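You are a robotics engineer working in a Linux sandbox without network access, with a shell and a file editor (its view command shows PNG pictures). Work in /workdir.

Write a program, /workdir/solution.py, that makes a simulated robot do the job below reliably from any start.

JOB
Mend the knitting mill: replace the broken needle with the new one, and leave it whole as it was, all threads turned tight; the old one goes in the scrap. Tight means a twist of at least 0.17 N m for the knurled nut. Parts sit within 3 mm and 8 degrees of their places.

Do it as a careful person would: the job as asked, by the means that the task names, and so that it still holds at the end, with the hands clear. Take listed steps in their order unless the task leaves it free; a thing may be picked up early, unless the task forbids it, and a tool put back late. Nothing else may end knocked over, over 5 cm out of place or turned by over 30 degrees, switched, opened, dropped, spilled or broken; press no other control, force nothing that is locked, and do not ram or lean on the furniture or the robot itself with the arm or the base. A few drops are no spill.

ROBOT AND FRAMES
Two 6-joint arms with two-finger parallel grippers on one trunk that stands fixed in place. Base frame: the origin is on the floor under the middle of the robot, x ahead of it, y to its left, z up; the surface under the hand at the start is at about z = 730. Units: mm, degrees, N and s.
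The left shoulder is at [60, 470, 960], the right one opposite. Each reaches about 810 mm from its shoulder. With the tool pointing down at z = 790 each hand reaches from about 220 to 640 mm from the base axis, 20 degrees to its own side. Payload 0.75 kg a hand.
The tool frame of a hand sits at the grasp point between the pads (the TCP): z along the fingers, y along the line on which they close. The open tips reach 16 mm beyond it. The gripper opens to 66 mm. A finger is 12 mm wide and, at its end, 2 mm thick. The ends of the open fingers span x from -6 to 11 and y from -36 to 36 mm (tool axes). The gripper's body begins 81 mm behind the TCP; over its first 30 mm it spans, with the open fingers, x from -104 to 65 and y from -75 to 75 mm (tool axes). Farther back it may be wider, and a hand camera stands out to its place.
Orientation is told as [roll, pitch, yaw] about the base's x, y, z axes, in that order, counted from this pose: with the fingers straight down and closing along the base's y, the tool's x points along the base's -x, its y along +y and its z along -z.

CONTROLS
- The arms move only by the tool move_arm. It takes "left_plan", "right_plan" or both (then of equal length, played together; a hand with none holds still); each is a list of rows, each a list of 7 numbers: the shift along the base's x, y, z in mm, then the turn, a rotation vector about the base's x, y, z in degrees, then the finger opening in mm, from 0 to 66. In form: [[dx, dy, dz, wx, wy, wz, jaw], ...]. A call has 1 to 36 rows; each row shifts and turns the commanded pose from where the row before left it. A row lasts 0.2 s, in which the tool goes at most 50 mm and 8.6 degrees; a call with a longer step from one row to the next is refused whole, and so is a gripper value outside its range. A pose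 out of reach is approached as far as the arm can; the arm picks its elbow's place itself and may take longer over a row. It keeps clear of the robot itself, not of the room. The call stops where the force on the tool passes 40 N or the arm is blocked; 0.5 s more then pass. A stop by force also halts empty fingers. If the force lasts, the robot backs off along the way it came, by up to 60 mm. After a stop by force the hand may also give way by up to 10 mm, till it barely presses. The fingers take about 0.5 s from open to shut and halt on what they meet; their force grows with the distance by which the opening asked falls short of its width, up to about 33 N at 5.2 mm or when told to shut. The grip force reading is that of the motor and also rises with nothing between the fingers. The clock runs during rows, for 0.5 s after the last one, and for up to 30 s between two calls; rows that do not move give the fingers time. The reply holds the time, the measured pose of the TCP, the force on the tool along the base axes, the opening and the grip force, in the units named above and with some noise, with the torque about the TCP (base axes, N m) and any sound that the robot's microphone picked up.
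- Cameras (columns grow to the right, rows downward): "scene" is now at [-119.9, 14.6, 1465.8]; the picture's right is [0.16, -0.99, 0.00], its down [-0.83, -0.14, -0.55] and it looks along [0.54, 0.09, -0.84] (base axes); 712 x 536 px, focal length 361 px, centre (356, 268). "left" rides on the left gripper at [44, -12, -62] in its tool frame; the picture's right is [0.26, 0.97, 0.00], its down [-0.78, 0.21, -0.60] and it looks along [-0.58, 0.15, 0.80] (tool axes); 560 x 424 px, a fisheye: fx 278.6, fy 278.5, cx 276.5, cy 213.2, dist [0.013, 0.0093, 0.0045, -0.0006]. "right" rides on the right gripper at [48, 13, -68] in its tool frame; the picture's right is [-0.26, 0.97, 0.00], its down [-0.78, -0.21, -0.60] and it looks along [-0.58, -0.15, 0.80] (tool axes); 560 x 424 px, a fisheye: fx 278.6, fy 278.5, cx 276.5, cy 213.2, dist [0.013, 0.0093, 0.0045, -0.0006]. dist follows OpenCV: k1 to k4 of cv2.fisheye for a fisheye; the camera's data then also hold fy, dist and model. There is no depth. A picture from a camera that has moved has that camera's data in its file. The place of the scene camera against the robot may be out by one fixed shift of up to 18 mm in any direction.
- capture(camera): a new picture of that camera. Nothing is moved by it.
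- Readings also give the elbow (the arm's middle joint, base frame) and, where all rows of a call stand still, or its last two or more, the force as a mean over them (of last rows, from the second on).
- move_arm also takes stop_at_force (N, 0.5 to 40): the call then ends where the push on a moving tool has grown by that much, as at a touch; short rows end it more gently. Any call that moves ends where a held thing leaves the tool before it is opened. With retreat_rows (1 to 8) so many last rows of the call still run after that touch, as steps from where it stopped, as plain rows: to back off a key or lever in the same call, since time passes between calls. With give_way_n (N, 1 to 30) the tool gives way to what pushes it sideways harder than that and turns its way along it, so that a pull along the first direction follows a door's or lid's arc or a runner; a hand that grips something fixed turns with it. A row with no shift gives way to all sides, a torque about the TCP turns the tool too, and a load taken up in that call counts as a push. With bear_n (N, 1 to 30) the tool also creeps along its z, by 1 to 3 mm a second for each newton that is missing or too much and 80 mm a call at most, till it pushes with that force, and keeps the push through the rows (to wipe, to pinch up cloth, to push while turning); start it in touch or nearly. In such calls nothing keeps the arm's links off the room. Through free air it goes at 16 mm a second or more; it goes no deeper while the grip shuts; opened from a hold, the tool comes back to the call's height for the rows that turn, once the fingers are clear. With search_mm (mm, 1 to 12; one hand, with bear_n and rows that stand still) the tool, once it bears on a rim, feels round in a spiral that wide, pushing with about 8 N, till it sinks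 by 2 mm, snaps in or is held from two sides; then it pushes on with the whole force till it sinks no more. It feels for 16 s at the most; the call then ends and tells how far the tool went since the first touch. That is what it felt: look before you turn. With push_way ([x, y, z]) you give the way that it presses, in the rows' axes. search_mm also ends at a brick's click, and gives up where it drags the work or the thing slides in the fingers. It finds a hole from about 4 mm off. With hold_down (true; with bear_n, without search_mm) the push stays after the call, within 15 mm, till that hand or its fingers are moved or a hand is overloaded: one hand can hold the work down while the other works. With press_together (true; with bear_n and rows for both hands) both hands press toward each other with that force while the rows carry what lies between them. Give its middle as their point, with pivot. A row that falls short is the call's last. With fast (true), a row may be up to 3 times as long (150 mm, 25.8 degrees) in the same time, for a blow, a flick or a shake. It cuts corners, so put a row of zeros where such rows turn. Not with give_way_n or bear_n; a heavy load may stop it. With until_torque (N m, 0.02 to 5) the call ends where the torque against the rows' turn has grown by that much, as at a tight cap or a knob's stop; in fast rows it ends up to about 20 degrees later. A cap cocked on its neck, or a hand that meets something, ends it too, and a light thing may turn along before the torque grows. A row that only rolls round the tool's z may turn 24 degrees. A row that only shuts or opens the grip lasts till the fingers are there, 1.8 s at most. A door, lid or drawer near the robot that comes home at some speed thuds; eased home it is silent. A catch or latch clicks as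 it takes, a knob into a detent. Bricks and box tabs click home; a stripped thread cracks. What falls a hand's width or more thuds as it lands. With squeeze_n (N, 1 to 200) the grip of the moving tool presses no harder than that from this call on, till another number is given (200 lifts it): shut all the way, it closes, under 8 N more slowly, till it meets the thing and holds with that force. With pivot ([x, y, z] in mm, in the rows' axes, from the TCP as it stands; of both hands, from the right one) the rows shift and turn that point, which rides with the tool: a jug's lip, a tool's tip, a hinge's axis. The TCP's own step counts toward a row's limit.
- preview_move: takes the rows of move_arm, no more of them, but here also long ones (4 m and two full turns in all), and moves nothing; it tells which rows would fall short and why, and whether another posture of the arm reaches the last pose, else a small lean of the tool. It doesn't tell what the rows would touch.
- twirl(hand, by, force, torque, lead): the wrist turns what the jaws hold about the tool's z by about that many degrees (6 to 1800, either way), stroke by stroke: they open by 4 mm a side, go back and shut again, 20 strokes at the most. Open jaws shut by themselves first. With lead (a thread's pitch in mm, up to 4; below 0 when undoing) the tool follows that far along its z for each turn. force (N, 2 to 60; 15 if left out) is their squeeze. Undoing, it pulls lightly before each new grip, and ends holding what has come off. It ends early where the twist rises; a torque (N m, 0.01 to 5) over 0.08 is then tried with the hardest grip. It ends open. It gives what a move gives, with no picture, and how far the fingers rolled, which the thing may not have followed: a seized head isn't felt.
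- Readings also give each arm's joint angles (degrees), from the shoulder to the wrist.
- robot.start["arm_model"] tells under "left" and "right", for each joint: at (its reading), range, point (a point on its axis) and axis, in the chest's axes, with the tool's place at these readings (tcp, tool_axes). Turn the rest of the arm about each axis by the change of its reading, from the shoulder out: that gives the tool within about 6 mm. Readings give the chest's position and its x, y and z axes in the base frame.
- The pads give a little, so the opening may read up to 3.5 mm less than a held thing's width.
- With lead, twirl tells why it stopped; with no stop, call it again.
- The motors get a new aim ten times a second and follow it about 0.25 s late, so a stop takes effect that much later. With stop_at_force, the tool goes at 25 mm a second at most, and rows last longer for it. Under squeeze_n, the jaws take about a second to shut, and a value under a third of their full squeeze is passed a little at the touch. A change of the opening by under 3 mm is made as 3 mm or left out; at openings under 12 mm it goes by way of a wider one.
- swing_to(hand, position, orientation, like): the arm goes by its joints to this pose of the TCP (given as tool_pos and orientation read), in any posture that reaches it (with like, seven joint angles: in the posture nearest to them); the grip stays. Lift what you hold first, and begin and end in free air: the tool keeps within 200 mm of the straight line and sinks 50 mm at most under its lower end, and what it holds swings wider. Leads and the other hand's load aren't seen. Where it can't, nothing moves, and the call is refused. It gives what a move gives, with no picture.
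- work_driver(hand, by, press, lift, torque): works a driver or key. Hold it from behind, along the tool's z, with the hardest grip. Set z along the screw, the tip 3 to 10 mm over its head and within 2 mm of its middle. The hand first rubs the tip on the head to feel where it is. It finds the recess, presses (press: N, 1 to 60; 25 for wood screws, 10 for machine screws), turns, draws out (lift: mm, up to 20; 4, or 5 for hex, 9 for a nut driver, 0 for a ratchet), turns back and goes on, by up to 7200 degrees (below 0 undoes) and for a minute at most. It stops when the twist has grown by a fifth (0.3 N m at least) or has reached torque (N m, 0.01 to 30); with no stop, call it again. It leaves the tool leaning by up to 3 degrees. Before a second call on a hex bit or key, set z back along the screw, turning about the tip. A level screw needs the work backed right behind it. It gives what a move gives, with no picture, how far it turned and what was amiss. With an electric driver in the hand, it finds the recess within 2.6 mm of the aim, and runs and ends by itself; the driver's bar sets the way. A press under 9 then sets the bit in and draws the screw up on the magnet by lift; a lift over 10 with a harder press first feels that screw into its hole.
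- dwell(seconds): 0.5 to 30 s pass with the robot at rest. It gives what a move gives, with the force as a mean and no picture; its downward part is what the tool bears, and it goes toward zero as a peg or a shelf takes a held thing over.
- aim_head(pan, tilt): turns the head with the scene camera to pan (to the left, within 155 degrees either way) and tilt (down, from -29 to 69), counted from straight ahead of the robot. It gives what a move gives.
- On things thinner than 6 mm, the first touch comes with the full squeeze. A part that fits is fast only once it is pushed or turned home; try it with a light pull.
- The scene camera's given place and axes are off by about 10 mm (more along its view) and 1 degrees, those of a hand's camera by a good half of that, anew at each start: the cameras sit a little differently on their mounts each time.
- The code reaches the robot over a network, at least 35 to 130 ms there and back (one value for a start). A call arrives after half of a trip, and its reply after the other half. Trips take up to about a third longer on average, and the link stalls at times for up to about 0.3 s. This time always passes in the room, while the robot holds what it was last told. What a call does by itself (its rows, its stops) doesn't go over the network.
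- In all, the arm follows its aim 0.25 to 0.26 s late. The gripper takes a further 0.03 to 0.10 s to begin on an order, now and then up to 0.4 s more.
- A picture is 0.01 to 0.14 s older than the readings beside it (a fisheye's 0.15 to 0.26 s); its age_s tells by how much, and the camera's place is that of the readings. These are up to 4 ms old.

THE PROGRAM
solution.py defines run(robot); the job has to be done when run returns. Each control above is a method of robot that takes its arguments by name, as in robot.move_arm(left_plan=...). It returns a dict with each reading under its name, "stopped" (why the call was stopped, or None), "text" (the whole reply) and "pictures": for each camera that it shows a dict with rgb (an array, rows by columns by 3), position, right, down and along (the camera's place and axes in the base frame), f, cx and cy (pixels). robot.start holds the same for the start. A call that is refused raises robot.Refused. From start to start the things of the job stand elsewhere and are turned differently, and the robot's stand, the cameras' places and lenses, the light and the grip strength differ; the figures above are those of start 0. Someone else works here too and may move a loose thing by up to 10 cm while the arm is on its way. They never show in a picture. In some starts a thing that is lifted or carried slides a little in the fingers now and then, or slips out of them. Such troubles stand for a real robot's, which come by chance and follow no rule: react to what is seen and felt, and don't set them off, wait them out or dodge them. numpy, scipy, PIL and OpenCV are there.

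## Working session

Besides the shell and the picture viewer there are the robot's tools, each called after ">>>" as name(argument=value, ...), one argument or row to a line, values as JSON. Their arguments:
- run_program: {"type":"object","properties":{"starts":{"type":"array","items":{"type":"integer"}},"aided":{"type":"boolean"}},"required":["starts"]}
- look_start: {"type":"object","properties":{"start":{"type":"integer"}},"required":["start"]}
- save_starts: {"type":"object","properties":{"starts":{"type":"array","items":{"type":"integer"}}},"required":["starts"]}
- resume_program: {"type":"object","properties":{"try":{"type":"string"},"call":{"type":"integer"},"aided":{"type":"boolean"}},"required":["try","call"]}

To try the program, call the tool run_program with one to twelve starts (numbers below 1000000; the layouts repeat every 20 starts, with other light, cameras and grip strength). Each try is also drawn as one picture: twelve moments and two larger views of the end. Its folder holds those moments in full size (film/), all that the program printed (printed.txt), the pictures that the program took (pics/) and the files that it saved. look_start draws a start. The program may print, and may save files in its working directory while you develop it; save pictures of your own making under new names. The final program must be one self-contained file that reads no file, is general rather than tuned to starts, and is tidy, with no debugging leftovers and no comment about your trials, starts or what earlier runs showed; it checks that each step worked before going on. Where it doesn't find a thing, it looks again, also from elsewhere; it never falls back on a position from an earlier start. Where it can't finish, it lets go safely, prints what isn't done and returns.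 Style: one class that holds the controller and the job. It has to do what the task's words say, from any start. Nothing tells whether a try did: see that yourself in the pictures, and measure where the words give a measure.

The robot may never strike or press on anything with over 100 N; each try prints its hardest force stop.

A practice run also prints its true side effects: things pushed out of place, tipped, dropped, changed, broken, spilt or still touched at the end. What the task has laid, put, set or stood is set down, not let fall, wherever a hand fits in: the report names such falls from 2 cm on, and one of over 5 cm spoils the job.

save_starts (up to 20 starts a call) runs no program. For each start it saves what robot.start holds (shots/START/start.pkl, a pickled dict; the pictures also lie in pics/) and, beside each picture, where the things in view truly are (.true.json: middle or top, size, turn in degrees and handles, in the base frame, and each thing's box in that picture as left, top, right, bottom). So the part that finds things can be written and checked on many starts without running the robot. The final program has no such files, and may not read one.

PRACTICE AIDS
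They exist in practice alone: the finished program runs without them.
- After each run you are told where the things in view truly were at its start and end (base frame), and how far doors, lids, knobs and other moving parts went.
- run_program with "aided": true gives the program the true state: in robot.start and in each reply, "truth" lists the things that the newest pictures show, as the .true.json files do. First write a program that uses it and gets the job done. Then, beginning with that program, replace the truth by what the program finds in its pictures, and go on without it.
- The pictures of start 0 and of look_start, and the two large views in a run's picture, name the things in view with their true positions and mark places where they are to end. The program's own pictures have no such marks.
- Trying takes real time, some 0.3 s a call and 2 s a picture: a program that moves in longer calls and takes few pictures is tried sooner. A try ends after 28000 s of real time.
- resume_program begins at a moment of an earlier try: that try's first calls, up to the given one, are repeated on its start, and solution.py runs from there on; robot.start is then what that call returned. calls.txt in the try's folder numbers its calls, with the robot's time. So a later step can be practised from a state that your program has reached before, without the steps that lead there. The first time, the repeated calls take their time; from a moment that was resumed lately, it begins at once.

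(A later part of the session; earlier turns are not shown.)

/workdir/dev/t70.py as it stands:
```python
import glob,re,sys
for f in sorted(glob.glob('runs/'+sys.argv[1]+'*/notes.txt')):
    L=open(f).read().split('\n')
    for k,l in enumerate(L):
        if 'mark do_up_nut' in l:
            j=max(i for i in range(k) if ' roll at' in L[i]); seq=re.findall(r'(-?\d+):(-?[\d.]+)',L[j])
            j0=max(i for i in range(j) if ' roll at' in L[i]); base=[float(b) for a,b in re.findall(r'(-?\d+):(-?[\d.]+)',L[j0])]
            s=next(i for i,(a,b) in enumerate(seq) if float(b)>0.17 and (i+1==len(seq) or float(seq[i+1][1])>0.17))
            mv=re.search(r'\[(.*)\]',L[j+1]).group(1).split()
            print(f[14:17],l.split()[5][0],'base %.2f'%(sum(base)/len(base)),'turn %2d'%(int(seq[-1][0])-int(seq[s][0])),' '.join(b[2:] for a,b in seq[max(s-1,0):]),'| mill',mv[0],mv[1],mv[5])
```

>>> run_program(
  starts=[432,434,435,436,437,439,440,441,442,443,444,445],
)

```text
start 432: the program ran to its end; ended at 911 s after 516 calls; force stops 0; side effects: none; picture: runs/049_start432/film.png
truly, at the start (base frame, mm): knitting mill middle [317.0, 43.0, 779.0], turned -89.0 degrees; needle middle [315.0, -11.0, 816.0], turned -89.0 degrees; needle middle [341.0, -3.0, 816.0], turned -59.0 degrees; needle middle [361.0, 17.0, 816.0], turned -29.0 degrees; needle middle [368.0, 44.0, 816.0], turned 1.0 degrees; needle middle [360.0, 71.0, 816.0], turned 31.0 degrees; needle middle [340.0, 90.0, 816.0], turned 61.0 degrees; needle middle [313.0, 97.0, 816.0], turned 91.0 degrees; needle middle [286.0, 89.0, 816.0], turned 121.0 degrees; needle middle [447.0, -171.0, 774.0], turned -80.0 degrees; needle middle [260.0, 42.0, 816.0], turned -179.0 degrees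; needle middle [267.0, 15.0, 816.0], turned -149.0 degrees; needle middle [287.0, -4.0, 816.0], turned -119.0 degrees; needle ring middle [314.0, 43.0, 828.0], turned -89.0 degrees; yarn guide middle [395.0, 44.0, 825.0], turned -89.0 degrees; knurled nut middle [313.0, 137.0, 830.0], turned -89.0 degrees
truly, at the end (base frame, mm): knitting mill middle [311.0, 48.0, 779.0], turned -86.0 degrees; needle middle [311.0, -6.0, 816.0], turned -86.0 degrees; needle middle [338.0, 3.0, 816.0], turned -56.0 degrees; needle middle [356.0, 24.0, 816.0], turned -26.0 degrees; needle middle [361.0, 51.0, 816.0], turned 3.0 degrees; needle middle [352.0, 78.0, 816.0], turned 34.0 degrees; needle middle [332.0, 96.0, 816.0], turned 64.0 degrees; needle middle [304.0, 102.0, 816.0], turned 94.0 degrees; needle middle [278.0, 93.0, 816.0], turned 123.0 degrees; needle middle [260.0, 72.0, 816.0], turned 153.0 degrees; needle middle [254.0, 44.0, 816.0], turned -176.0 degrees; needle middle [263.0, 18.0, 816.0], turned -146.0 degrees; needle middle [283.0, 0.0, 816.0], turned -116.0 degrees; needle ring middle [308.0, 48.0, 828.0], turned -87.0 degrees; yarn guide middle [389.0, 53.0, 825.0], turned -86.0 degrees; knurled nut middle [302.0, 142.0, 830.0], turned 7.0 degrees
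The mill is mended.

start 434: the program ran to its end; ended at 934 s after 500 calls; force stops 0; side effects: none; picture: runs/049_start434/film.png
truly, at the start (base frame, mm): knitting mill middle [303.0, 33.0, 779.0], turned -67.0 degrees; needle middle [321.0, -18.0, 816.0], turned -67.0 degrees; needle middle [343.0, -1.0, 816.0], turned -37.0 degrees; needle middle [354.0, 25.0, 816.0], turned -7.0 degrees; needle middle [350.0, 53.0, 816.0], turned 23.0 degrees; needle middle [333.0, 75.0, 816.0], turned 53.0 degrees; needle middle [307.0, 85.0, 816.0], turned 83.0 degrees; needle middle [279.0, 82.0, 816.0], turned 113.0 degrees; needle middle [257.0, 64.0, 816.0], turned 143.0 degrees; needle middle [520.0, -283.0, 774.0], turned -94.0 degrees; needle middle [250.0, 11.0, 816.0], turned -157.0 degrees; needle middle [268.0, -11.0, 816.0], turned -127.0 degrees; needle middle [293.0, -22.0, 816.0], turned -97.0 degrees; needle ring middle [300.0, 32.0, 828.0], turned -67.0 degrees; yarn guide middle [375.0, 63.0, 825.0], turned -67.0 degrees; knurled nut middle [264.0, 118.0, 830.0], turned -67.0 degrees
truly, at the end (base frame, mm): knitting mill middle [299.0, 39.0, 779.0], turned -68.0 degrees; needle middle [316.0, -11.0, 816.0], turned -68.0 degrees; needle middle [338.0, 5.0, 816.0], turned -38.0 degrees; needle middle [349.0, 31.0, 816.0], turned -7.0 degrees; needle middle [346.0, 59.0, 816.0], turned 22.0 degrees; needle middle [329.0, 80.0, 816.0], turned 52.0 degrees; needle middle [303.0, 91.0, 816.0], turned 84.0 degrees; needle middle [275.0, 88.0, 816.0], turned 112.0 degrees; needle middle [253.0, 71.0, 816.0], turned 142.0 degrees; needle middle [242.0, 45.0, 816.0], turned 172.0 degrees; needle middle [246.0, 17.0, 816.0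], turned -158.0 degrees; needle middle [263.0, -5.0, 816.0], turned -128.0 degrees; needle middle [289.0, -15.0, 816.0], turned -98.0 degrees; needle ring middle [296.0, 38.0, 828.0], turned -67.0 degrees; yarn guide middle [371.0, 69.0, 825.0], turned -68.0 degrees; knurled nut middle [260.0, 125.0, 830.0], turned 5.0 degrees
The mill is mended.

start 435: the program ran to its end; ended at 977 s after 542 calls; force stops 0; side effects: none; picture: runs/049_start435/film.png
truly, at the start (base frame, mm): knitting mill middle [328.0, -52.0, 779.0], turned -113.0 degrees; needle middle [304.0, -100.0, 816.0], turned -113.0 degrees; needle middle [332.0, -104.0, 816.0], turned -83.0 degrees; needle middle [358.0, -93.0, 816.0], turned -53.0 degrees; needle middle [375.0, -71.0, 816.0], turned -23.0 degrees; needle middle [379.0, -44.0, 816.0], turned 7.0 degrees; needle middle [368.0, -18.0, 816.0], turned 37.0 degrees; needle middle [346.0, -1.0, 816.0], turned 67.0 degrees; needle middle [319.0, 3.0, 816.0], turned 97.0 degrees; needle middle [484.0, -265.0, 774.0], turned -106.0 degrees; needle middle [276.0, -29.0, 816.0], turned 157.0 degrees; needle middle [272.0, -57.0, 816.0], turned -173.0 degrees; needle middle [282.0, -83.0, 816.0], turned -143.0 degrees; needle ring middle [325.0, -50.0, 828.0], turned -113.0 degrees; yarn guide middle [401.0, -82.0, 825.0], turned -113.0 degrees; knurled nut middle [362.0, 36.0, 830.0], turned -113.0 degrees
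truly, at the end (base frame, mm): knitting mill middle [325.0, -53.0, 779.0], turned -114.0 degrees; needle middle [300.0, -101.0, 816.0], turned -114.0 degrees; needle middle [328.0, -106.0, 816.0], turned -84.0 degrees; needle middle [354.0, -96.0, 816.0], turned -54.0 degrees; needle middle [371.0, -74.0, 816.0], turned -24.0 degrees; needle middle [376.0, -47.0, 816.0], turned 6.0 degrees; needle middle [366.0, -21.0, 816.0], turned 36.0 degrees; needle middle [345.0, -3.0, 816.0], turned 66.0 degrees; needle middle [317.0, 2.0, 816.0], turned 96.0 degrees; needle middle [291.0, -8.0, 816.0], turned 126.0 degrees; needle middle [273.0, -30.0, 816.0], turned 156.0 degrees; needle middle [269.0, -57.0, 816.0], turned -174.0 degrees; needle middle [278.0, -83.0, 816.0], turned -144.0 degrees; needle ring middle [322.0, -52.0, 828.0], turned -114.0 degrees; yarn guide middle [396.0, -86.0, 825.0], turned -115.0 degrees; knurled nut middle [361.0, 34.0, 830.0], turned -14.0 degrees
The mill is mended.

start 436: the program ran to its end; ended at 863 s after 481 calls; force stops 0; side effects: none; picture: runs/049_start436/film.png
truly, at the start (base frame, mm): knitting mill middle [315.0, -37.0, 779.0], turned -83.0 degrees; needle middle [318.0, -91.0, 816.0], turned -83.0 degrees; needle middle [344.0, -80.0, 816.0], turned -53.0 degrees; needle middle [361.0, -58.0, 816.0], turned -23.0 degrees; needle middle [365.0, -31.0, 816.0], turned 7.0 degrees; needle middle [355.0, -5.0, 816.0], turned 37.0 degrees; needle middle [333.0, 12.0, 816.0], turned 67.0 degrees; needle middle [305.0, 16.0, 816.0], turned 97.0 degrees; needle middle [279.0, 6.0, 816.0], turned 127.0 degrees; needle middle [505.0, -306.0, 774.0], turned -108.0 degrees; needle middle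 [258.0, -44.0, 816.0], turned -173.0 degrees; needle middle [269.0, -70.0, 816.0], turned -143.0 degrees; needle middle [290.0, -87.0, 816.0], turned -113.0 degrees; needle ring middle [312.0, -37.0, 828.0], turned -83.0 degrees; yarn guide middle [393.0, -27.0, 825.0], turned -83.0 degrees; knurled nut middle [300.0, 56.0, 830.0], turned -83.0 degrees
truly, at the end (base frame, mm): knitting mill middle [314.0, -37.0, 779.0], turned -86.0 degrees; needle middle [314.0, -91.0, 816.0], turned -86.0 degrees; needle middle [340.0, -82.0, 816.0], turned -56.0 degrees; needle middle [359.0, -61.0, 816.0], turned -26.0 degrees; needle middle [364.0, -33.0, 816.0], turned 4.0 degrees; needle middle [355.0, -7.0, 816.0], turned 34.0 degrees; needle middle [334.0, 11.0, 816.0], turned 64.0 degrees; needle middle [307.0, 17.0, 816.0], turned 94.0 degrees; needle middle [281.0, 8.0, 816.0], turned 124.0 degrees; needle middle [262.0, -13.0, 816.0], turned 154.0 degrees; needle middle [257.0, -40.0, 816.0], turned -176.0 degrees; needle middle [266.0, -67.0, 816.0], turned -146.0 degrees; needle middle [286.0, -85.0, 816.0], turned -116.0 degrees; needle ring middle [311.0, -37.0, 828.0], turned -86.0 degrees; yarn guide middle [392.0, -32.0, 825.0], turned -86.0 degrees; knurled nut middle [304.0, 57.0, 830.0], turned 13.0 degrees
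The mill is mended.

start 437: the program ran to its end; ended at 918 s after 503 calls; force stops 1, the hardest at 40 N; side effects: none; picture: runs/049_start437/film.png
truly, at the start (base frame, mm): knitting mill middle [323.0, -269.0, 779.0], turned -84.0 degrees; needle middle [326.0, -323.0, 816.0], turned -84.0 degrees; needle middle [352.0, -313.0, 816.0], turned -54.0 degrees; needle middle [369.0, -291.0, 816.0], turned -24.0 degrees; needle middle [374.0, -263.0, 816.0], turned 6.0 degrees; needle middle [364.0, -237.0, 816.0], turned 36.0 degrees; needle middle [342.0, -220.0, 816.0], turned 66.0 degrees; needle middle [314.0, -215.0, 816.0], turned 96.0 degrees; needle middle [288.0, -225.0, 816.0], turned 126.0 degrees; needle middle [527.0, -314.0, 774.0], turned -92.0 degrees; needle middle [266.0, -275.0, 816.0], turned -174.0 degrees; needle middle [276.0, -301.0, 816.0], turned -144.0 degrees; needle middle [298.0, -318.0, 816.0], turned -114.0 degrees; needle ring middle [320.0, -269.0, 828.0], turned -84.0 degrees; yarn guide middle [401.0, -260.0, 825.0], turned -84.0 degrees; knurled nut middle [310.0, -176.0, 830.0], turned -84.0 degrees
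truly, at the end (base frame, mm): knitting mill middle [318.0, -266.0, 779.0], turned -87.0 degrees; needle middle [317.0, -320.0, 816.0], turned -87.0 degrees; needle middle [343.0, -311.0, 816.0], turned -57.0 degrees; needle middle [362.0, -291.0, 816.0], turned -27.0 degrees; needle middle [368.0, -263.0, 816.0], turned 3.0 degrees; needle middle [359.0, -237.0, 816.0], turned 33.0 degrees; needle middle [339.0, -219.0, 816.0], turned 63.0 degrees; needle middle [311.0, -213.0, 816.0], turned 93.0 degrees; needle middle [285.0, -221.0, 816.0], turned 123.0 degrees; needle middle [266.0, -242.0, 816.0], turned 150.0 degrees; needle middle [261.0, -270.0, 816.0], turned -177.0 degrees; needle middle [269.0, -296.0, 816.0], turned -147.0 degrees; needle middle [290.0, -314.0, 816.0], turned -117.0 degrees; needle ring middle [314.0, -266.0, 828.0], turned -87.0 degrees; yarn guide middle [396.0, -262.0, 825.0], turned -87.0 degrees; knurled nut middle [309.0, -172.0, 830.0], turned -42.0 degrees
The mill is mended.

start 439: the program ran to its end; ended at 982 s after 535 calls; force stops 0; side effects: none; picture: runs/049_start439/film.png
truly, at the start (base frame, mm): knitting mill middle [392.0, 88.0, 779.0], turned -118.0 degrees; needle middle [364.0, 42.0, 816.0], turned -118.0 degrees; needle middle [391.0, 36.0, 816.0], turned -88.0 degrees; needle middle [418.0, 44.0, 816.0], turned -58.0 degrees; needle middle [437.0, 64.0, 816.0], turned -28.0 degrees; needle middle [443.0, 92.0, 816.0], turned 2.0 degrees; needle middle [435.0, 118.0, 816.0], turned 32.0 degrees; needle middle [415.0, 137.0, 816.0], turned 62.0 degrees; needle middle [387.0, 143.0, 816.0], turned 92.0 degrees; needle middle [494.0, -178.0, 774.0], turned -91.0 degrees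; needle middle [342.0, 115.0, 816.0], turned 152.0 degrees; needle middle [335.0, 87.0, 816.0], turned -178.0 degrees; needle middle [344.0, 61.0, 816.0], turned -148.0 degrees; needle ring middle [389.0, 90.0, 828.0], turned -118.0 degrees; yarn guide middle [461.0, 52.0, 825.0], turned -118.0 degrees; knurled nut middle [433.0, 173.0, 830.0], turned -118.0 degrees
truly, at the end (base frame, mm): knitting mill middle [391.0, 89.0, 779.0], turned -120.0 degrees; needle middle [361.0, 43.0, 816.0], turned -119.0 degrees; needle middle [388.0, 36.0, 816.0], turned -89.0 degrees; needle middle [415.0, 44.0, 816.0], turned -60.0 degrees; needle middle [434.0, 63.0, 816.0], turned -30.0 degrees; needle middle [441.0, 90.0, 816.0], turned 0.0 degrees; needle middle [434.0, 117.0, 816.0], turned 30.0 degrees; needle middle [414.0, 137.0, 816.0], turned 60.0 degrees; needle middle [387.0, 144.0, 816.0], turned 90.0 degrees; needle middle [360.0, 136.0, 816.0], turned 120.0 degrees; needle middle [341.0, 116.0, 816.0], turned 150.0 degrees; needle middle [334.0, 90.0, 816.0], turned -179.0 degrees; needle middle [341.0, 63.0, 816.0], turned -150.0 degrees; needle ring middle [388.0, 89.0, 828.0], turned -119.0 degrees; yarn guide middle [459.0, 50.0, 825.0], turned -120.0 degrees; knurled nut middle [434.0, 172.0, 830.0], turned -88.0 degrees
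The mill is mended.

start 440: the program ran to its end; ended at 883 s after 493 calls; force stops 0; side effects: none; picture: runs/049_start440/film.png
truly, at the start (base frame, mm): knitting mill middle [319.0, 18.0, 779.0], turned -95.0 degrees; needle middle [311.0, -35.0, 816.0], turned -95.0 degrees; needle middle [339.0, -30.0, 816.0], turned -65.0 degrees; needle middle [360.0, -12.0, 816.0], turned -35.0 degrees; needle middle [369.0, 14.0, 816.0], turned -5.0 degrees; needle middle [364.0, 42.0, 816.0], turned 25.0 degrees; needle middle [346.0, 63.0, 816.0], turned 55.0 degrees; needle middle [320.0, 72.0, 816.0], turned 85.0 degrees; needle middle [292.0, 67.0, 816.0], turned 115.0 degrees; needle middle [473.0, -269.0, 774.0], turned -82.0 degrees; needle middle [262.0, 23.0, 816.0], turned 175.0 degrees; needle middle [267.0, -4.0, 816.0], turned -155.0 degrees; needle middle [285.0, -26.0, 816.0], turned -125.0 degrees; needle ring middle [315.0, 19.0, 828.0], turned -95.0 degrees; yarn guide middle [397.0, 12.0, 825.0], turned -95.0 degrees; knurled nut middle [323.0, 112.0, 830.0], turned -95.0 degrees
truly, at the end (base frame, mm): knitting mill middle [316.0, 20.0, 779.0], turned -94.0 degrees; needle middle [310.0, -34.0, 816.0], turned -94.0 degrees; needle middle [337.0, -28.0, 816.0], turned -64.0 degrees; needle middle [358.0, -10.0, 816.0], turned -34.0 degrees; needle middle [367.0, 16.0, 816.0], turned -4.0 degrees; needle middle [362.0, 44.0, 816.0], turned 26.0 degrees; needle middle [343.0, 65.0, 816.0], turned 56.0 degrees; needle middle [317.0, 74.0, 816.0], turned 86.0 degrees; needle middle [290.0, 69.0, 816.0], turned 116.0 degrees; needle middle [268.0, 50.0, 816.0], turned 146.0 degrees; needle middle [260.0, 23.0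, 816.0], turned 176.0 degrees; needle middle [265.0, -4.0, 816.0], turned -154.0 degrees; needle middle [284.0, -25.0, 816.0], turned -124.0 degrees; needle ring middle [314.0, 20.0, 828.0], turned -94.0 degrees; yarn guide middle [395.0, 15.0, 825.0], turned -94.0 degrees; knurled nut middle [319.0, 114.0, 830.0], turned -53.0 degrees
The mill is mended.

start 441: the program ran to its end; ended at 957 s after 522 calls; force stops 0; side effects: none; picture: runs/049_start441/film.png
truly, at the start (base frame, mm): knitting mill middle [342.0, 52.0, 779.0], turned -108.0 degrees; needle middle [323.0, 1.0, 816.0], turned -108.0 degrees; needle middle [351.0, 0.0, 816.0], turned -78.0 degrees; needle middle [375.0, 13.0, 816.0], turned -48.0 degrees; needle middle [390.0, 37.0, 816.0], turned -18.0 degrees; needle middle [392.0, 65.0, 816.0], turned 12.0 degrees; needle middle [379.0, 89.0, 816.0], turned 42.0 degrees; needle middle [355.0, 104.0, 816.0], turned 72.0 degrees; needle middle [327.0, 106.0, 816.0], turned 102.0 degrees; needle middle [475.0, -201.0, 774.0], turned -118.0 degrees; needle middle [287.0, 69.0, 816.0], turned 162.0 degrees; needle middle [286.0, 41.0, 816.0], turned -168.0 degrees; needle middle [299.0, 16.0, 816.0], turned -138.0 degrees; needle ring middle [339.0, 53.0, 828.0], turned -108.0 degrees; yarn guide middle [417.0, 28.0, 825.0], turned -108.0 degrees; knurled nut middle [367.0, 143.0, 830.0], turned -108.0 degrees
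truly, at the end (base frame, mm): knitting mill middle [340.0, 52.0, 779.0], turned -107.0 degrees; needle middle [320.0, 2.0, 816.0], turned -107.0 degrees; needle middle [348.0, 1.0, 816.0], turned -78.0 degrees; needle middle [373.0, 14.0, 816.0], turned -47.0 degrees; needle middle [388.0, 37.0, 816.0], turned -15.0 degrees; needle middle [389.0, 65.0, 816.0], turned 13.0 degrees; needle middle [376.0, 89.0, 816.0], turned 42.0 degrees; needle middle [353.0, 104.0, 816.0], turned 73.0 degrees; needle middle [325.0, 106.0, 816.0], turned 103.0 degrees; needle middle [300.0, 93.0, 816.0], turned 133.0 degrees; needle middle [285.0, 70.0, 816.0], turned 163.0 degrees; needle middle [284.0, 42.0, 816.0], turned -167.0 degrees; needle middle [297.0, 17.0, 816.0], turned -137.0 degrees; needle ring middle [336.0, 53.0, 828.0], turned -108.0 degrees; yarn guide middle [414.0, 29.0, 825.0], turned -108.0 degrees; knurled nut middle [365.0, 143.0, 830.0], turned 13.0 degrees
fit_needle: the front of the new needle isn't to be made out
The mill is mended.

start 442: the program ran to its end; ended at 945 s after 528 calls; force stops 0; side effects: none; picture: runs/049_start442/film.png
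truly, at the start (base frame, mm): knitting mill middle [287.0, -87.0, 779.0], turned -39.0 degrees; needle middle [327.0, -124.0, 816.0], turned -39.0 degrees; needle middle [338.0, -98.0, 816.0], turned -9.0 degrees; needle middle [336.0, -70.0, 816.0], turned 21.0 degrees; needle middle [320.0, -48.0, 816.0], turned 51.0 degrees; needle middle [294.0, -36.0, 816.0], turned 81.0 degrees; needle middle [266.0, -39.0, 816.0], turned 111.0 degrees; needle middle [244.0, -55.0, 816.0], turned 141.0 degrees; needle middle [232.0, -80.0, 816.0], turned 171.0 degrees; needle middle [507.0, -274.0, 774.0], turned -101.0 degrees; needle middle [251.0, -131.0, 816.0], turned -129.0 degrees; needle middle [276.0, -143.0, 816.0], turned -99.0 degrees; needle middle [304.0, -140.0, 816.0], turned -69.0 degrees; needle ring middle [285.0, -89.0, 828.0], turned -39.0 degrees; yarn guide middle [337.0, -26.0, 825.0], turned -39.0 degrees; knurled nut middle [213.0, -30.0, 830.0], turned -39.0 degrees
truly, at the end (base frame, mm): knitting mill middle [299.0, -86.0, 779.0], turned -51.0 degrees; needle middle [330.0, -130.0, 816.0], turned -51.0 degrees; needle middle [347.0, -107.0, 816.0], turned -21.0 degrees; needle middle [349.0, -79.0, 816.0], turned 9.0 degrees; needle middle [339.0, -54.0, 816.0], turned 39.0 degrees; needle middle [316.0, -38.0, 816.0], turned 69.0 degrees; needle middle [288.0, -35.0, 816.0], turned 100.0 degrees; needle middle [262.0, -46.0, 816.0], turned 129.0 degrees; needle middle [246.0, -69.0, 816.0], turned 161.0 degrees; needle middle [243.0, -96.0, 816.0], turned -172.0 degrees; needle middle [255.0, -122.0, 816.0], turned -141.0 degrees; needle middle [277.0, -138.0, 816.0], turned -111.0 degrees; needle middle [305.0, -141.0, 816.0], turned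 -81.0 degrees; needle ring middle [297.0, -88.0, 828.0], turned -51.0 degrees; yarn guide middle [360.0, -37.0, 825.0], turned -51.0 degrees; knurled nut middle [237.0, -15.0, 830.0], turned 27.0 degrees
The mill is mended.

start 443: the program ran to its end; ended at 924 s after 481 calls; force stops 0; side effects: none; picture: runs/049_start443/film.png
truly, at the start (base frame, mm): knitting mill middle [299.0, -39.0, 779.0], turned -52.0 degrees; needle middle [329.0, -84.0, 816.0], turned -52.0 degrees; needle middle [346.0, -61.0, 816.0], turned -22.0 degrees; needle middle [350.0, -34.0, 816.0], turned 8.0 degrees; needle middle [339.0, -8.0, 816.0], turned 38.0 degrees; needle middle [317.0, 9.0, 816.0], turned 68.0 degrees; needle middle [289.0, 13.0, 816.0], turned 98.0 degrees; needle middle [263.0, 2.0, 816.0], turned 128.0 degrees; needle middle [246.0, -20.0, 816.0], turned 158.0 degrees; needle middle [516.0, -87.0, 774.0], turned -77.0 degrees; needle middle [253.0, -74.0, 816.0], turned -142.0 degrees; needle middle [275.0, -91.0, 816.0], turned -112.0 degrees; needle middle [303.0, -94.0, 816.0], turned -82.0 degrees; needle ring middle [296.0, -41.0, 828.0], turned -52.0 degrees; yarn guide middle [361.0, 9.0, 825.0], turned -52.0 degrees; knurled nut middle [239.0, 34.0, 830.0], turned -52.0 degrees
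truly, at the end (base frame, mm): knitting mill middle [296.0, -38.0, 779.0], turned -54.0 degrees; needle middle [324.0, -84.0, 816.0], turned -56.0 degrees; needle middle [342.0, -62.0, 816.0], turned -24.0 degrees; needle middle [347.0, -35.0, 816.0], turned 6.0 degrees; needle middle [337.0, -8.0, 816.0], turned 36.0 degrees; needle middle [315.0, 9.0, 816.0], turned 66.0 degrees; needle middle [288.0, 14.0, 816.0], turned 96.0 degrees; needle middle [262.0, 4.0, 816.0], turned 126.0 degrees; needle middle [244.0, -18.0, 816.0], turned 156.0 degrees; needle middle [239.0, -45.0, 816.0], turned -174.0 degrees; needle middle [249.0, -71.0, 816.0], turned -144.0 degrees; needle middle [271.0, -89.0, 816.0], turned -114.0 degrees; needle middle [298.0, -93.0, 816.0], turned -84.0 degrees; needle ring middle [293.0, -40.0, 828.0], turned -54.0 degrees; yarn guide middle [360.0, 8.0, 825.0], turned -54.0 degrees; knurled nut middle [239.0, 37.0, 830.0], turned 65.0 degrees
The mill is mended.

start 444: the program ran to its end; ended at 906 s after 491 calls; force stops 0; side effects: none; picture: runs/049_start444/film.png
truly, at the start (base frame, mm): knitting mill middle [323.0, -154.0, 779.0], turned -68.0 degrees; needle middle [341.0, -205.0, 816.0], turned -68.0 degrees; needle middle [363.0, -188.0, 816.0], turned -38.0 degrees; needle middle [374.0, -162.0, 816.0], turned -8.0 degrees; needle middle [370.0, -134.0, 816.0], turned 22.0 degrees; needle middle [353.0, -112.0, 816.0], turned 52.0 degrees; needle middle [328.0, -101.0, 816.0], turned 82.0 degrees; needle middle [300.0, -105.0, 816.0], turned 112.0 degrees; needle middle [278.0, -122.0, 816.0], turned 142.0 degrees; needle middle [513.0, -205.0, 774.0], turned -101.0 degrees; needle middle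 [270.0, -175.0, 816.0], turned -158.0 degrees; needle middle [287.0, -197.0, 816.0], turned -128.0 degrees; needle middle [313.0, -208.0, 816.0], turned -98.0 degrees; needle ring middle [320.0, -155.0, 828.0], turned -68.0 degrees; yarn guide middle [396.0, -124.0, 825.0], turned -68.0 degrees; knurled nut middle [285.0, -68.0, 830.0], turned -68.0 degrees
truly, at the end (base frame, mm): knitting mill middle [321.0, -145.0, 779.0], turned -72.0 degrees; needle middle [335.0, -197.0, 816.0], turned -72.0 degrees; needle middle [358.0, -182.0, 816.0], turned -42.0 degrees; needle middle [371.0, -158.0, 816.0], turned -12.0 degrees; needle middle [369.0, -130.0, 816.0], turned 18.0 degrees; needle middle [354.0, -106.0, 816.0], turned 48.0 degrees; needle middle [329.0, -93.0, 816.0], turned 78.0 degrees; needle middle [302.0, -95.0, 816.0], turned 108.0 degrees; needle middle [278.0, -110.0, 816.0], turned 138.0 degrees; needle middle [266.0, -135.0, 816.0], turned 168.0 degrees; needle middle [267.0, -163.0, 816.0], turned -162.0 degrees; needle middle [282.0, -186.0, 816.0], turned -132.0 degrees; needle middle [307.0, -199.0, 816.0], turned -102.0 degrees; needle ring middle [319.0, -146.0, 828.0], turned -72.0 degrees; yarn guide middle [396.0, -121.0, 825.0], turned -71.0 degrees; knurled nut middle [289.0, -57.0, 830.0], turned -56.0 degrees
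The mill is mended.

start 445: the program ran to its end; ended at 933 s after 508 calls; force stops 0; side effects: none; picture: runs/049_start445/film.png
truly, at the start (base frame, mm): knitting mill middle [310.0, -34.0, 779.0], turned -97.0 degrees; needle middle [299.0, -87.0, 816.0], turned -97.0 degrees; needle middle [327.0, -84.0, 816.0], turned -67.0 degrees; needle middle [349.0, -67.0, 816.0], turned -37.0 degrees; needle middle [360.0, -41.0, 816.0], turned -7.0 degrees; needle middle [356.0, -13.0, 816.0], turned 23.0 degrees; needle middle [339.0, 9.0, 816.0], turned 53.0 degrees; needle middle [314.0, 20.0, 816.0], turned 83.0 degrees; needle middle [286.0, 16.0, 816.0], turned 113.0 degrees; needle middle [482.0, -296.0, 774.0], turned -83.0 degrees; needle middle [253.0, -27.0, 816.0], turned 173.0 degrees; needle middle [257.0, -55.0, 816.0], turned -157.0 degrees; needle middle [274.0, -77.0, 816.0], turned -127.0 degrees; needle ring middle [307.0, -34.0, 828.0], turned -97.0 degrees; yarn guide middle [387.0, -44.0, 825.0], turned -97.0 degrees; knurled nut middle [319.0, 59.0, 830.0], turned -97.0 degrees
truly, at the end (base frame, mm): knitting mill middle [310.0, -30.0, 779.0], turned -100.0 degrees; needle middle [298.0, -83.0, 816.0], turned -99.0 degrees; needle middle [326.0, -80.0, 816.0], turned -70.0 degrees; needle middle [348.0, -64.0, 816.0], turned -39.0 degrees; needle middle [360.0, -39.0, 816.0], turned -10.0 degrees; needle middle [357.0, -11.0, 816.0], turned 21.0 degrees; needle middle [341.0, 12.0, 816.0], turned 51.0 degrees; needle middle [316.0, 23.0, 816.0], turned 81.0 degrees; needle middle [288.0, 21.0, 816.0], turned 111.0 degrees; needle middle [265.0, 4.0, 816.0], turned 140.0 degrees; needle middle [254.0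, -21.0, 816.0], turned 171.0 degrees; needle middle [256.0, -49.0, 816.0], turned -160.0 degrees; needle middle [272.0, -71.0, 816.0], turned -129.0 degrees; needle ring middle [307.0, -30.0, 828.0], turned -100.0 degrees; yarn guide middle [387.0, -43.0, 825.0], turned -99.0 degrees; knurled nut middle [322.0, 63.0, 830.0], turned -157.0 degrees
The mill is mended.
```

```bash
cd /workdir && rm -rf runs/049_*/pics; python dev/t70.py 049 | cut -c1-100; grep -B3 -A2 '  !.*stop' runs/049_start437/notes.txt | cut -c1-160; sed -n 1,62p src/a_geo.py
```

```text
432 l base 0.06 turn  3 14 35 33 43 | mill 0.7 0.2 0.
432 r base 0.04 turn 10 08 27 27 27 30 36 42 | mill -0.3 -0.3 0.1
434 l base 0.05 turn  5 09 27 41 34 48 | mill -0.4 -0.2 -0.3
434 r base 0.06 turn 10 11 28 22 27 35 39 37 | mill -0.4 -0.1 -0.2
435 l base 0.04 turn  6 10 27 29 35 42 | mill 0.5 0.2 0.1
435 r base 0.08 turn  8 16 34 32 35 38 43 | mill -0.8 -0.1 0.2
436 l base 0.05 turn  9 22 26 31 36 37 37 | mill -0.2 0.5 -0.4
436 r base 0.05 turn  7 29 32 34 38 38 | mill -0.2 -0. 0.
437 l base 0.06 turn  4 15 37 43 46 | mill 0.4 -0.6 -0.5
437 r base 0.09 turn 11 17 18 23 23 29 40 28 47 | mill -0.2 0.8 -0.2
439 l base 0.07 turn 14 13 22 23 21 26 23 29 39 39 | mill 0.9 -0.4 -0.9
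439 r base 0.06 turn  3 17 33 38 41 | mill 0.2 0.1 -0.7
440 l base 0.09 turn 17 11 21 24 23 24 22 28 31 40 31 48 | mill 0.9 0.6 -0.2
440 r base 0.05 turn  9 17 27 30 35 33 36 35 | mill 0. -0.5 -0.4
441 l base 0.04 turn 14 10 23 22 27 30 35 33 30 45 | mill 0.3 0.6 0.5
441 r base 0.06 turn 12 27 27 32 29 39 37 31 | mill 0.3 -0.4 0.1
442 l base 0.06 turn 15 08 23 20 25 25 30 30 32 34 37 | mill -0.3 -0.1 -0.4
442 r base 0.03 turn 13 04 27 28 31 23 34 29 33 39 | mill -0.6 1.2 -0.4
443 l base 0.06 turn  6 11 39 29 37 44 | mill 0.3 0.4 -1.6
443 r base 0.05 turn  7 16 27 34 35 36 42 | mill -0.6 -0.2 -0.8
444 l base 0.06 turn  4 12 41 38 42 | mill 0.6 1.4 -3.2
444 r base 0.01 turn 10 07 26 29 26 31 41 37 | mill -0.3 -0.4 -0.5
445 l base 0.04 turn  9 05 25 26 30 33 39 35 | mill -0.7 0.7 -0.4
445 r base 0.06 turn 21 03 20 19 19 28 23 25 27 28 30 33 32 32 | mill -0.3 -0.3 0.2
 20   53 == mark survey old needle t 46.8
 22   60 pic 8 left mill True 0.75 0.67 [-1.  -0.3  0.3 -0.   0.1 -0.2]
 25   66   press left 0 [32.  59.4 94.8] [-9.7, 23.9, 5.7]
 26   75   ! move_arm ['t: 61.1', 'stops so far: 1, the hardest at 40 N', 'stopped in row 6 (left hand): the force on the tool passed its limit at 40 N (the rea
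 26   75   press left 8 [30.4 59.9 97.7] [0.5, -3.2, 1.0]
 27   81   press left 6 [31.5 61.9 94.9] [1.8, -8.4, 11.9]
 27   81 grip right guide [ 0.  0. 54.  0.  8.  0.] [29. 26. 96.  3. 66. 21.]
 30  107 pic 9 right mill True 0.88 0.8 [ 0.6 -2.8 -0.8  0.1  0.1  0. ]
 34  134   ! move_arm ['t: 74.2', 'heard: pop', 'stops so far: 1, the hardest at 40 N']
 34  134   draw -0.0 [-0.3 -0.4  5.3 -0.1  0.1 -0. ] [-0.5, -0.3, -9.0] 14.7
 35  140   draw -0.0 [-0.4 -0.1 17.3 -0.   0.   0. ] [0.5, -0.9, -9.3] 14.7
--
491 1607 pic 76 right guide True 0.92 1.03 [ 0.2  0.4  1.1  0.7 -0.3  0. ]
493 1610 pic 77 right mill True 0.93 0.85 [-0.  -0.2  0.  -0.  -0.   0. ]
495 1613   press right 0 [103.2   2.8 127. ] [-3.8, -2.7, 6.7]
496 1619   ! move_arm ['t: 902.5', 'heard: snap', 'stops so far: 1, the hardest at 40 N']
496 1619   press right 4 [102.8   1.7 125.8] [1.4, -0.1, 16.4]
500 1627 pic 78 right mill True 0.88 0.84 [-0.8  0.  -0.2 -0.   0.   0. ]
"""Mend the knitting mill: strip it down to the needles, swap the broken one and build it up again.

Lengths are in mm and angles in degrees. A pose is a 4 x 4 matrix. The shapes of the parts are fitted to the
edges in the pictures, and a Kalman filter turns these fits into the true poses of the arms and the parts.
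"""
import re
from itertools import product
from types import SimpleNamespace as Record

import cv2
import numpy as np
from scipy import ndimage
from scipy.spatial import ConvexHull
from scipy.spatial.transform import Rotation

HANDS = ("left", "right")
TABLE_Z = 730.0
UP = np.array([0.0, 0.0, 1.0])


# Poses

def turn(axis, angle):
    """Pose that turns about the x, y or z axis."""
    i = "xyz".index(axis)
    j, k = (i + 1) % 3, (i + 2) % 3
    T = np.eye(4)
    T[j, j] = T[k, k] = np.cos(np.radians(angle))
    T[k, j] = np.sin(np.radians(angle))
    T[j, k] = -T[k, j]
    return T


def pose(position, rotation=None):
    T = np.eye(4)
    T[:3, 3] = position
    if rotation is not None:
        T[:3, :3] = rotation
    return T


def flat(x, y, z, yaw=0.0):
    return pose((x, y, z)) @ turn("z", yaw)


def heading(T):
    return np.degrees(np.arctan2(T[1, 0], T[0, 0]))


def inv(T):
    return pose(-T[:3, :3].T @ T[:3, 3], T[:3, :3].T)


def put(T, points):
    return np.asarray(points, float) @ T[:3, :3].T + T[:3, 3]


def twist(d):
    """Pose, or stack of poses, from shifts and rotation vectors."""
    d = np.asarray(d, float)
    T = np.tile(np.eye(4), (*d.shape[:-1], 1, 1))
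    T[..., :3, 3] = d[..., :3]
```

```bash
cd /workdir && cat src/[a-z]_*.py > solution.py && python dev/unused.py && awk 'length>120' solution.py | wc -l && python -c "import solution" && grep -n "open(\|pickle\|truth\|note(\|print(" solution.py; wc -l solution.py; md5sum solution.py; rm -rf tmp/src_050; cp -r src tmp/src_050
```

```text
unused def run
unused def __init__
undefined set()
0
1143:    def footprint(self, name, T):
1149:        others = [self.footprint(n, self.where(n)) for n, thing in self.things.items()
1153:        own = np.c_[self.footprint(name, np.eye(4)), np.zeros(len(self.footprint(name, np.eye(4))))]
1160:        room = self.elbow_room(name, [self.footprint("ring", self.parking("ring").goal)] if ring_follows else [])
1758:                print(f"{step.__name__}: {trouble}")
1779:                print(f"leave: {trouble}")
1781:            print(f"Not done: {step.__name__.replace('_', ' ')} ({name})")
1783:            print("The mill is mended.")
1787 solution.py
fbb5b9c77c4d325913c9803e9dbb19b5  solution.py
```

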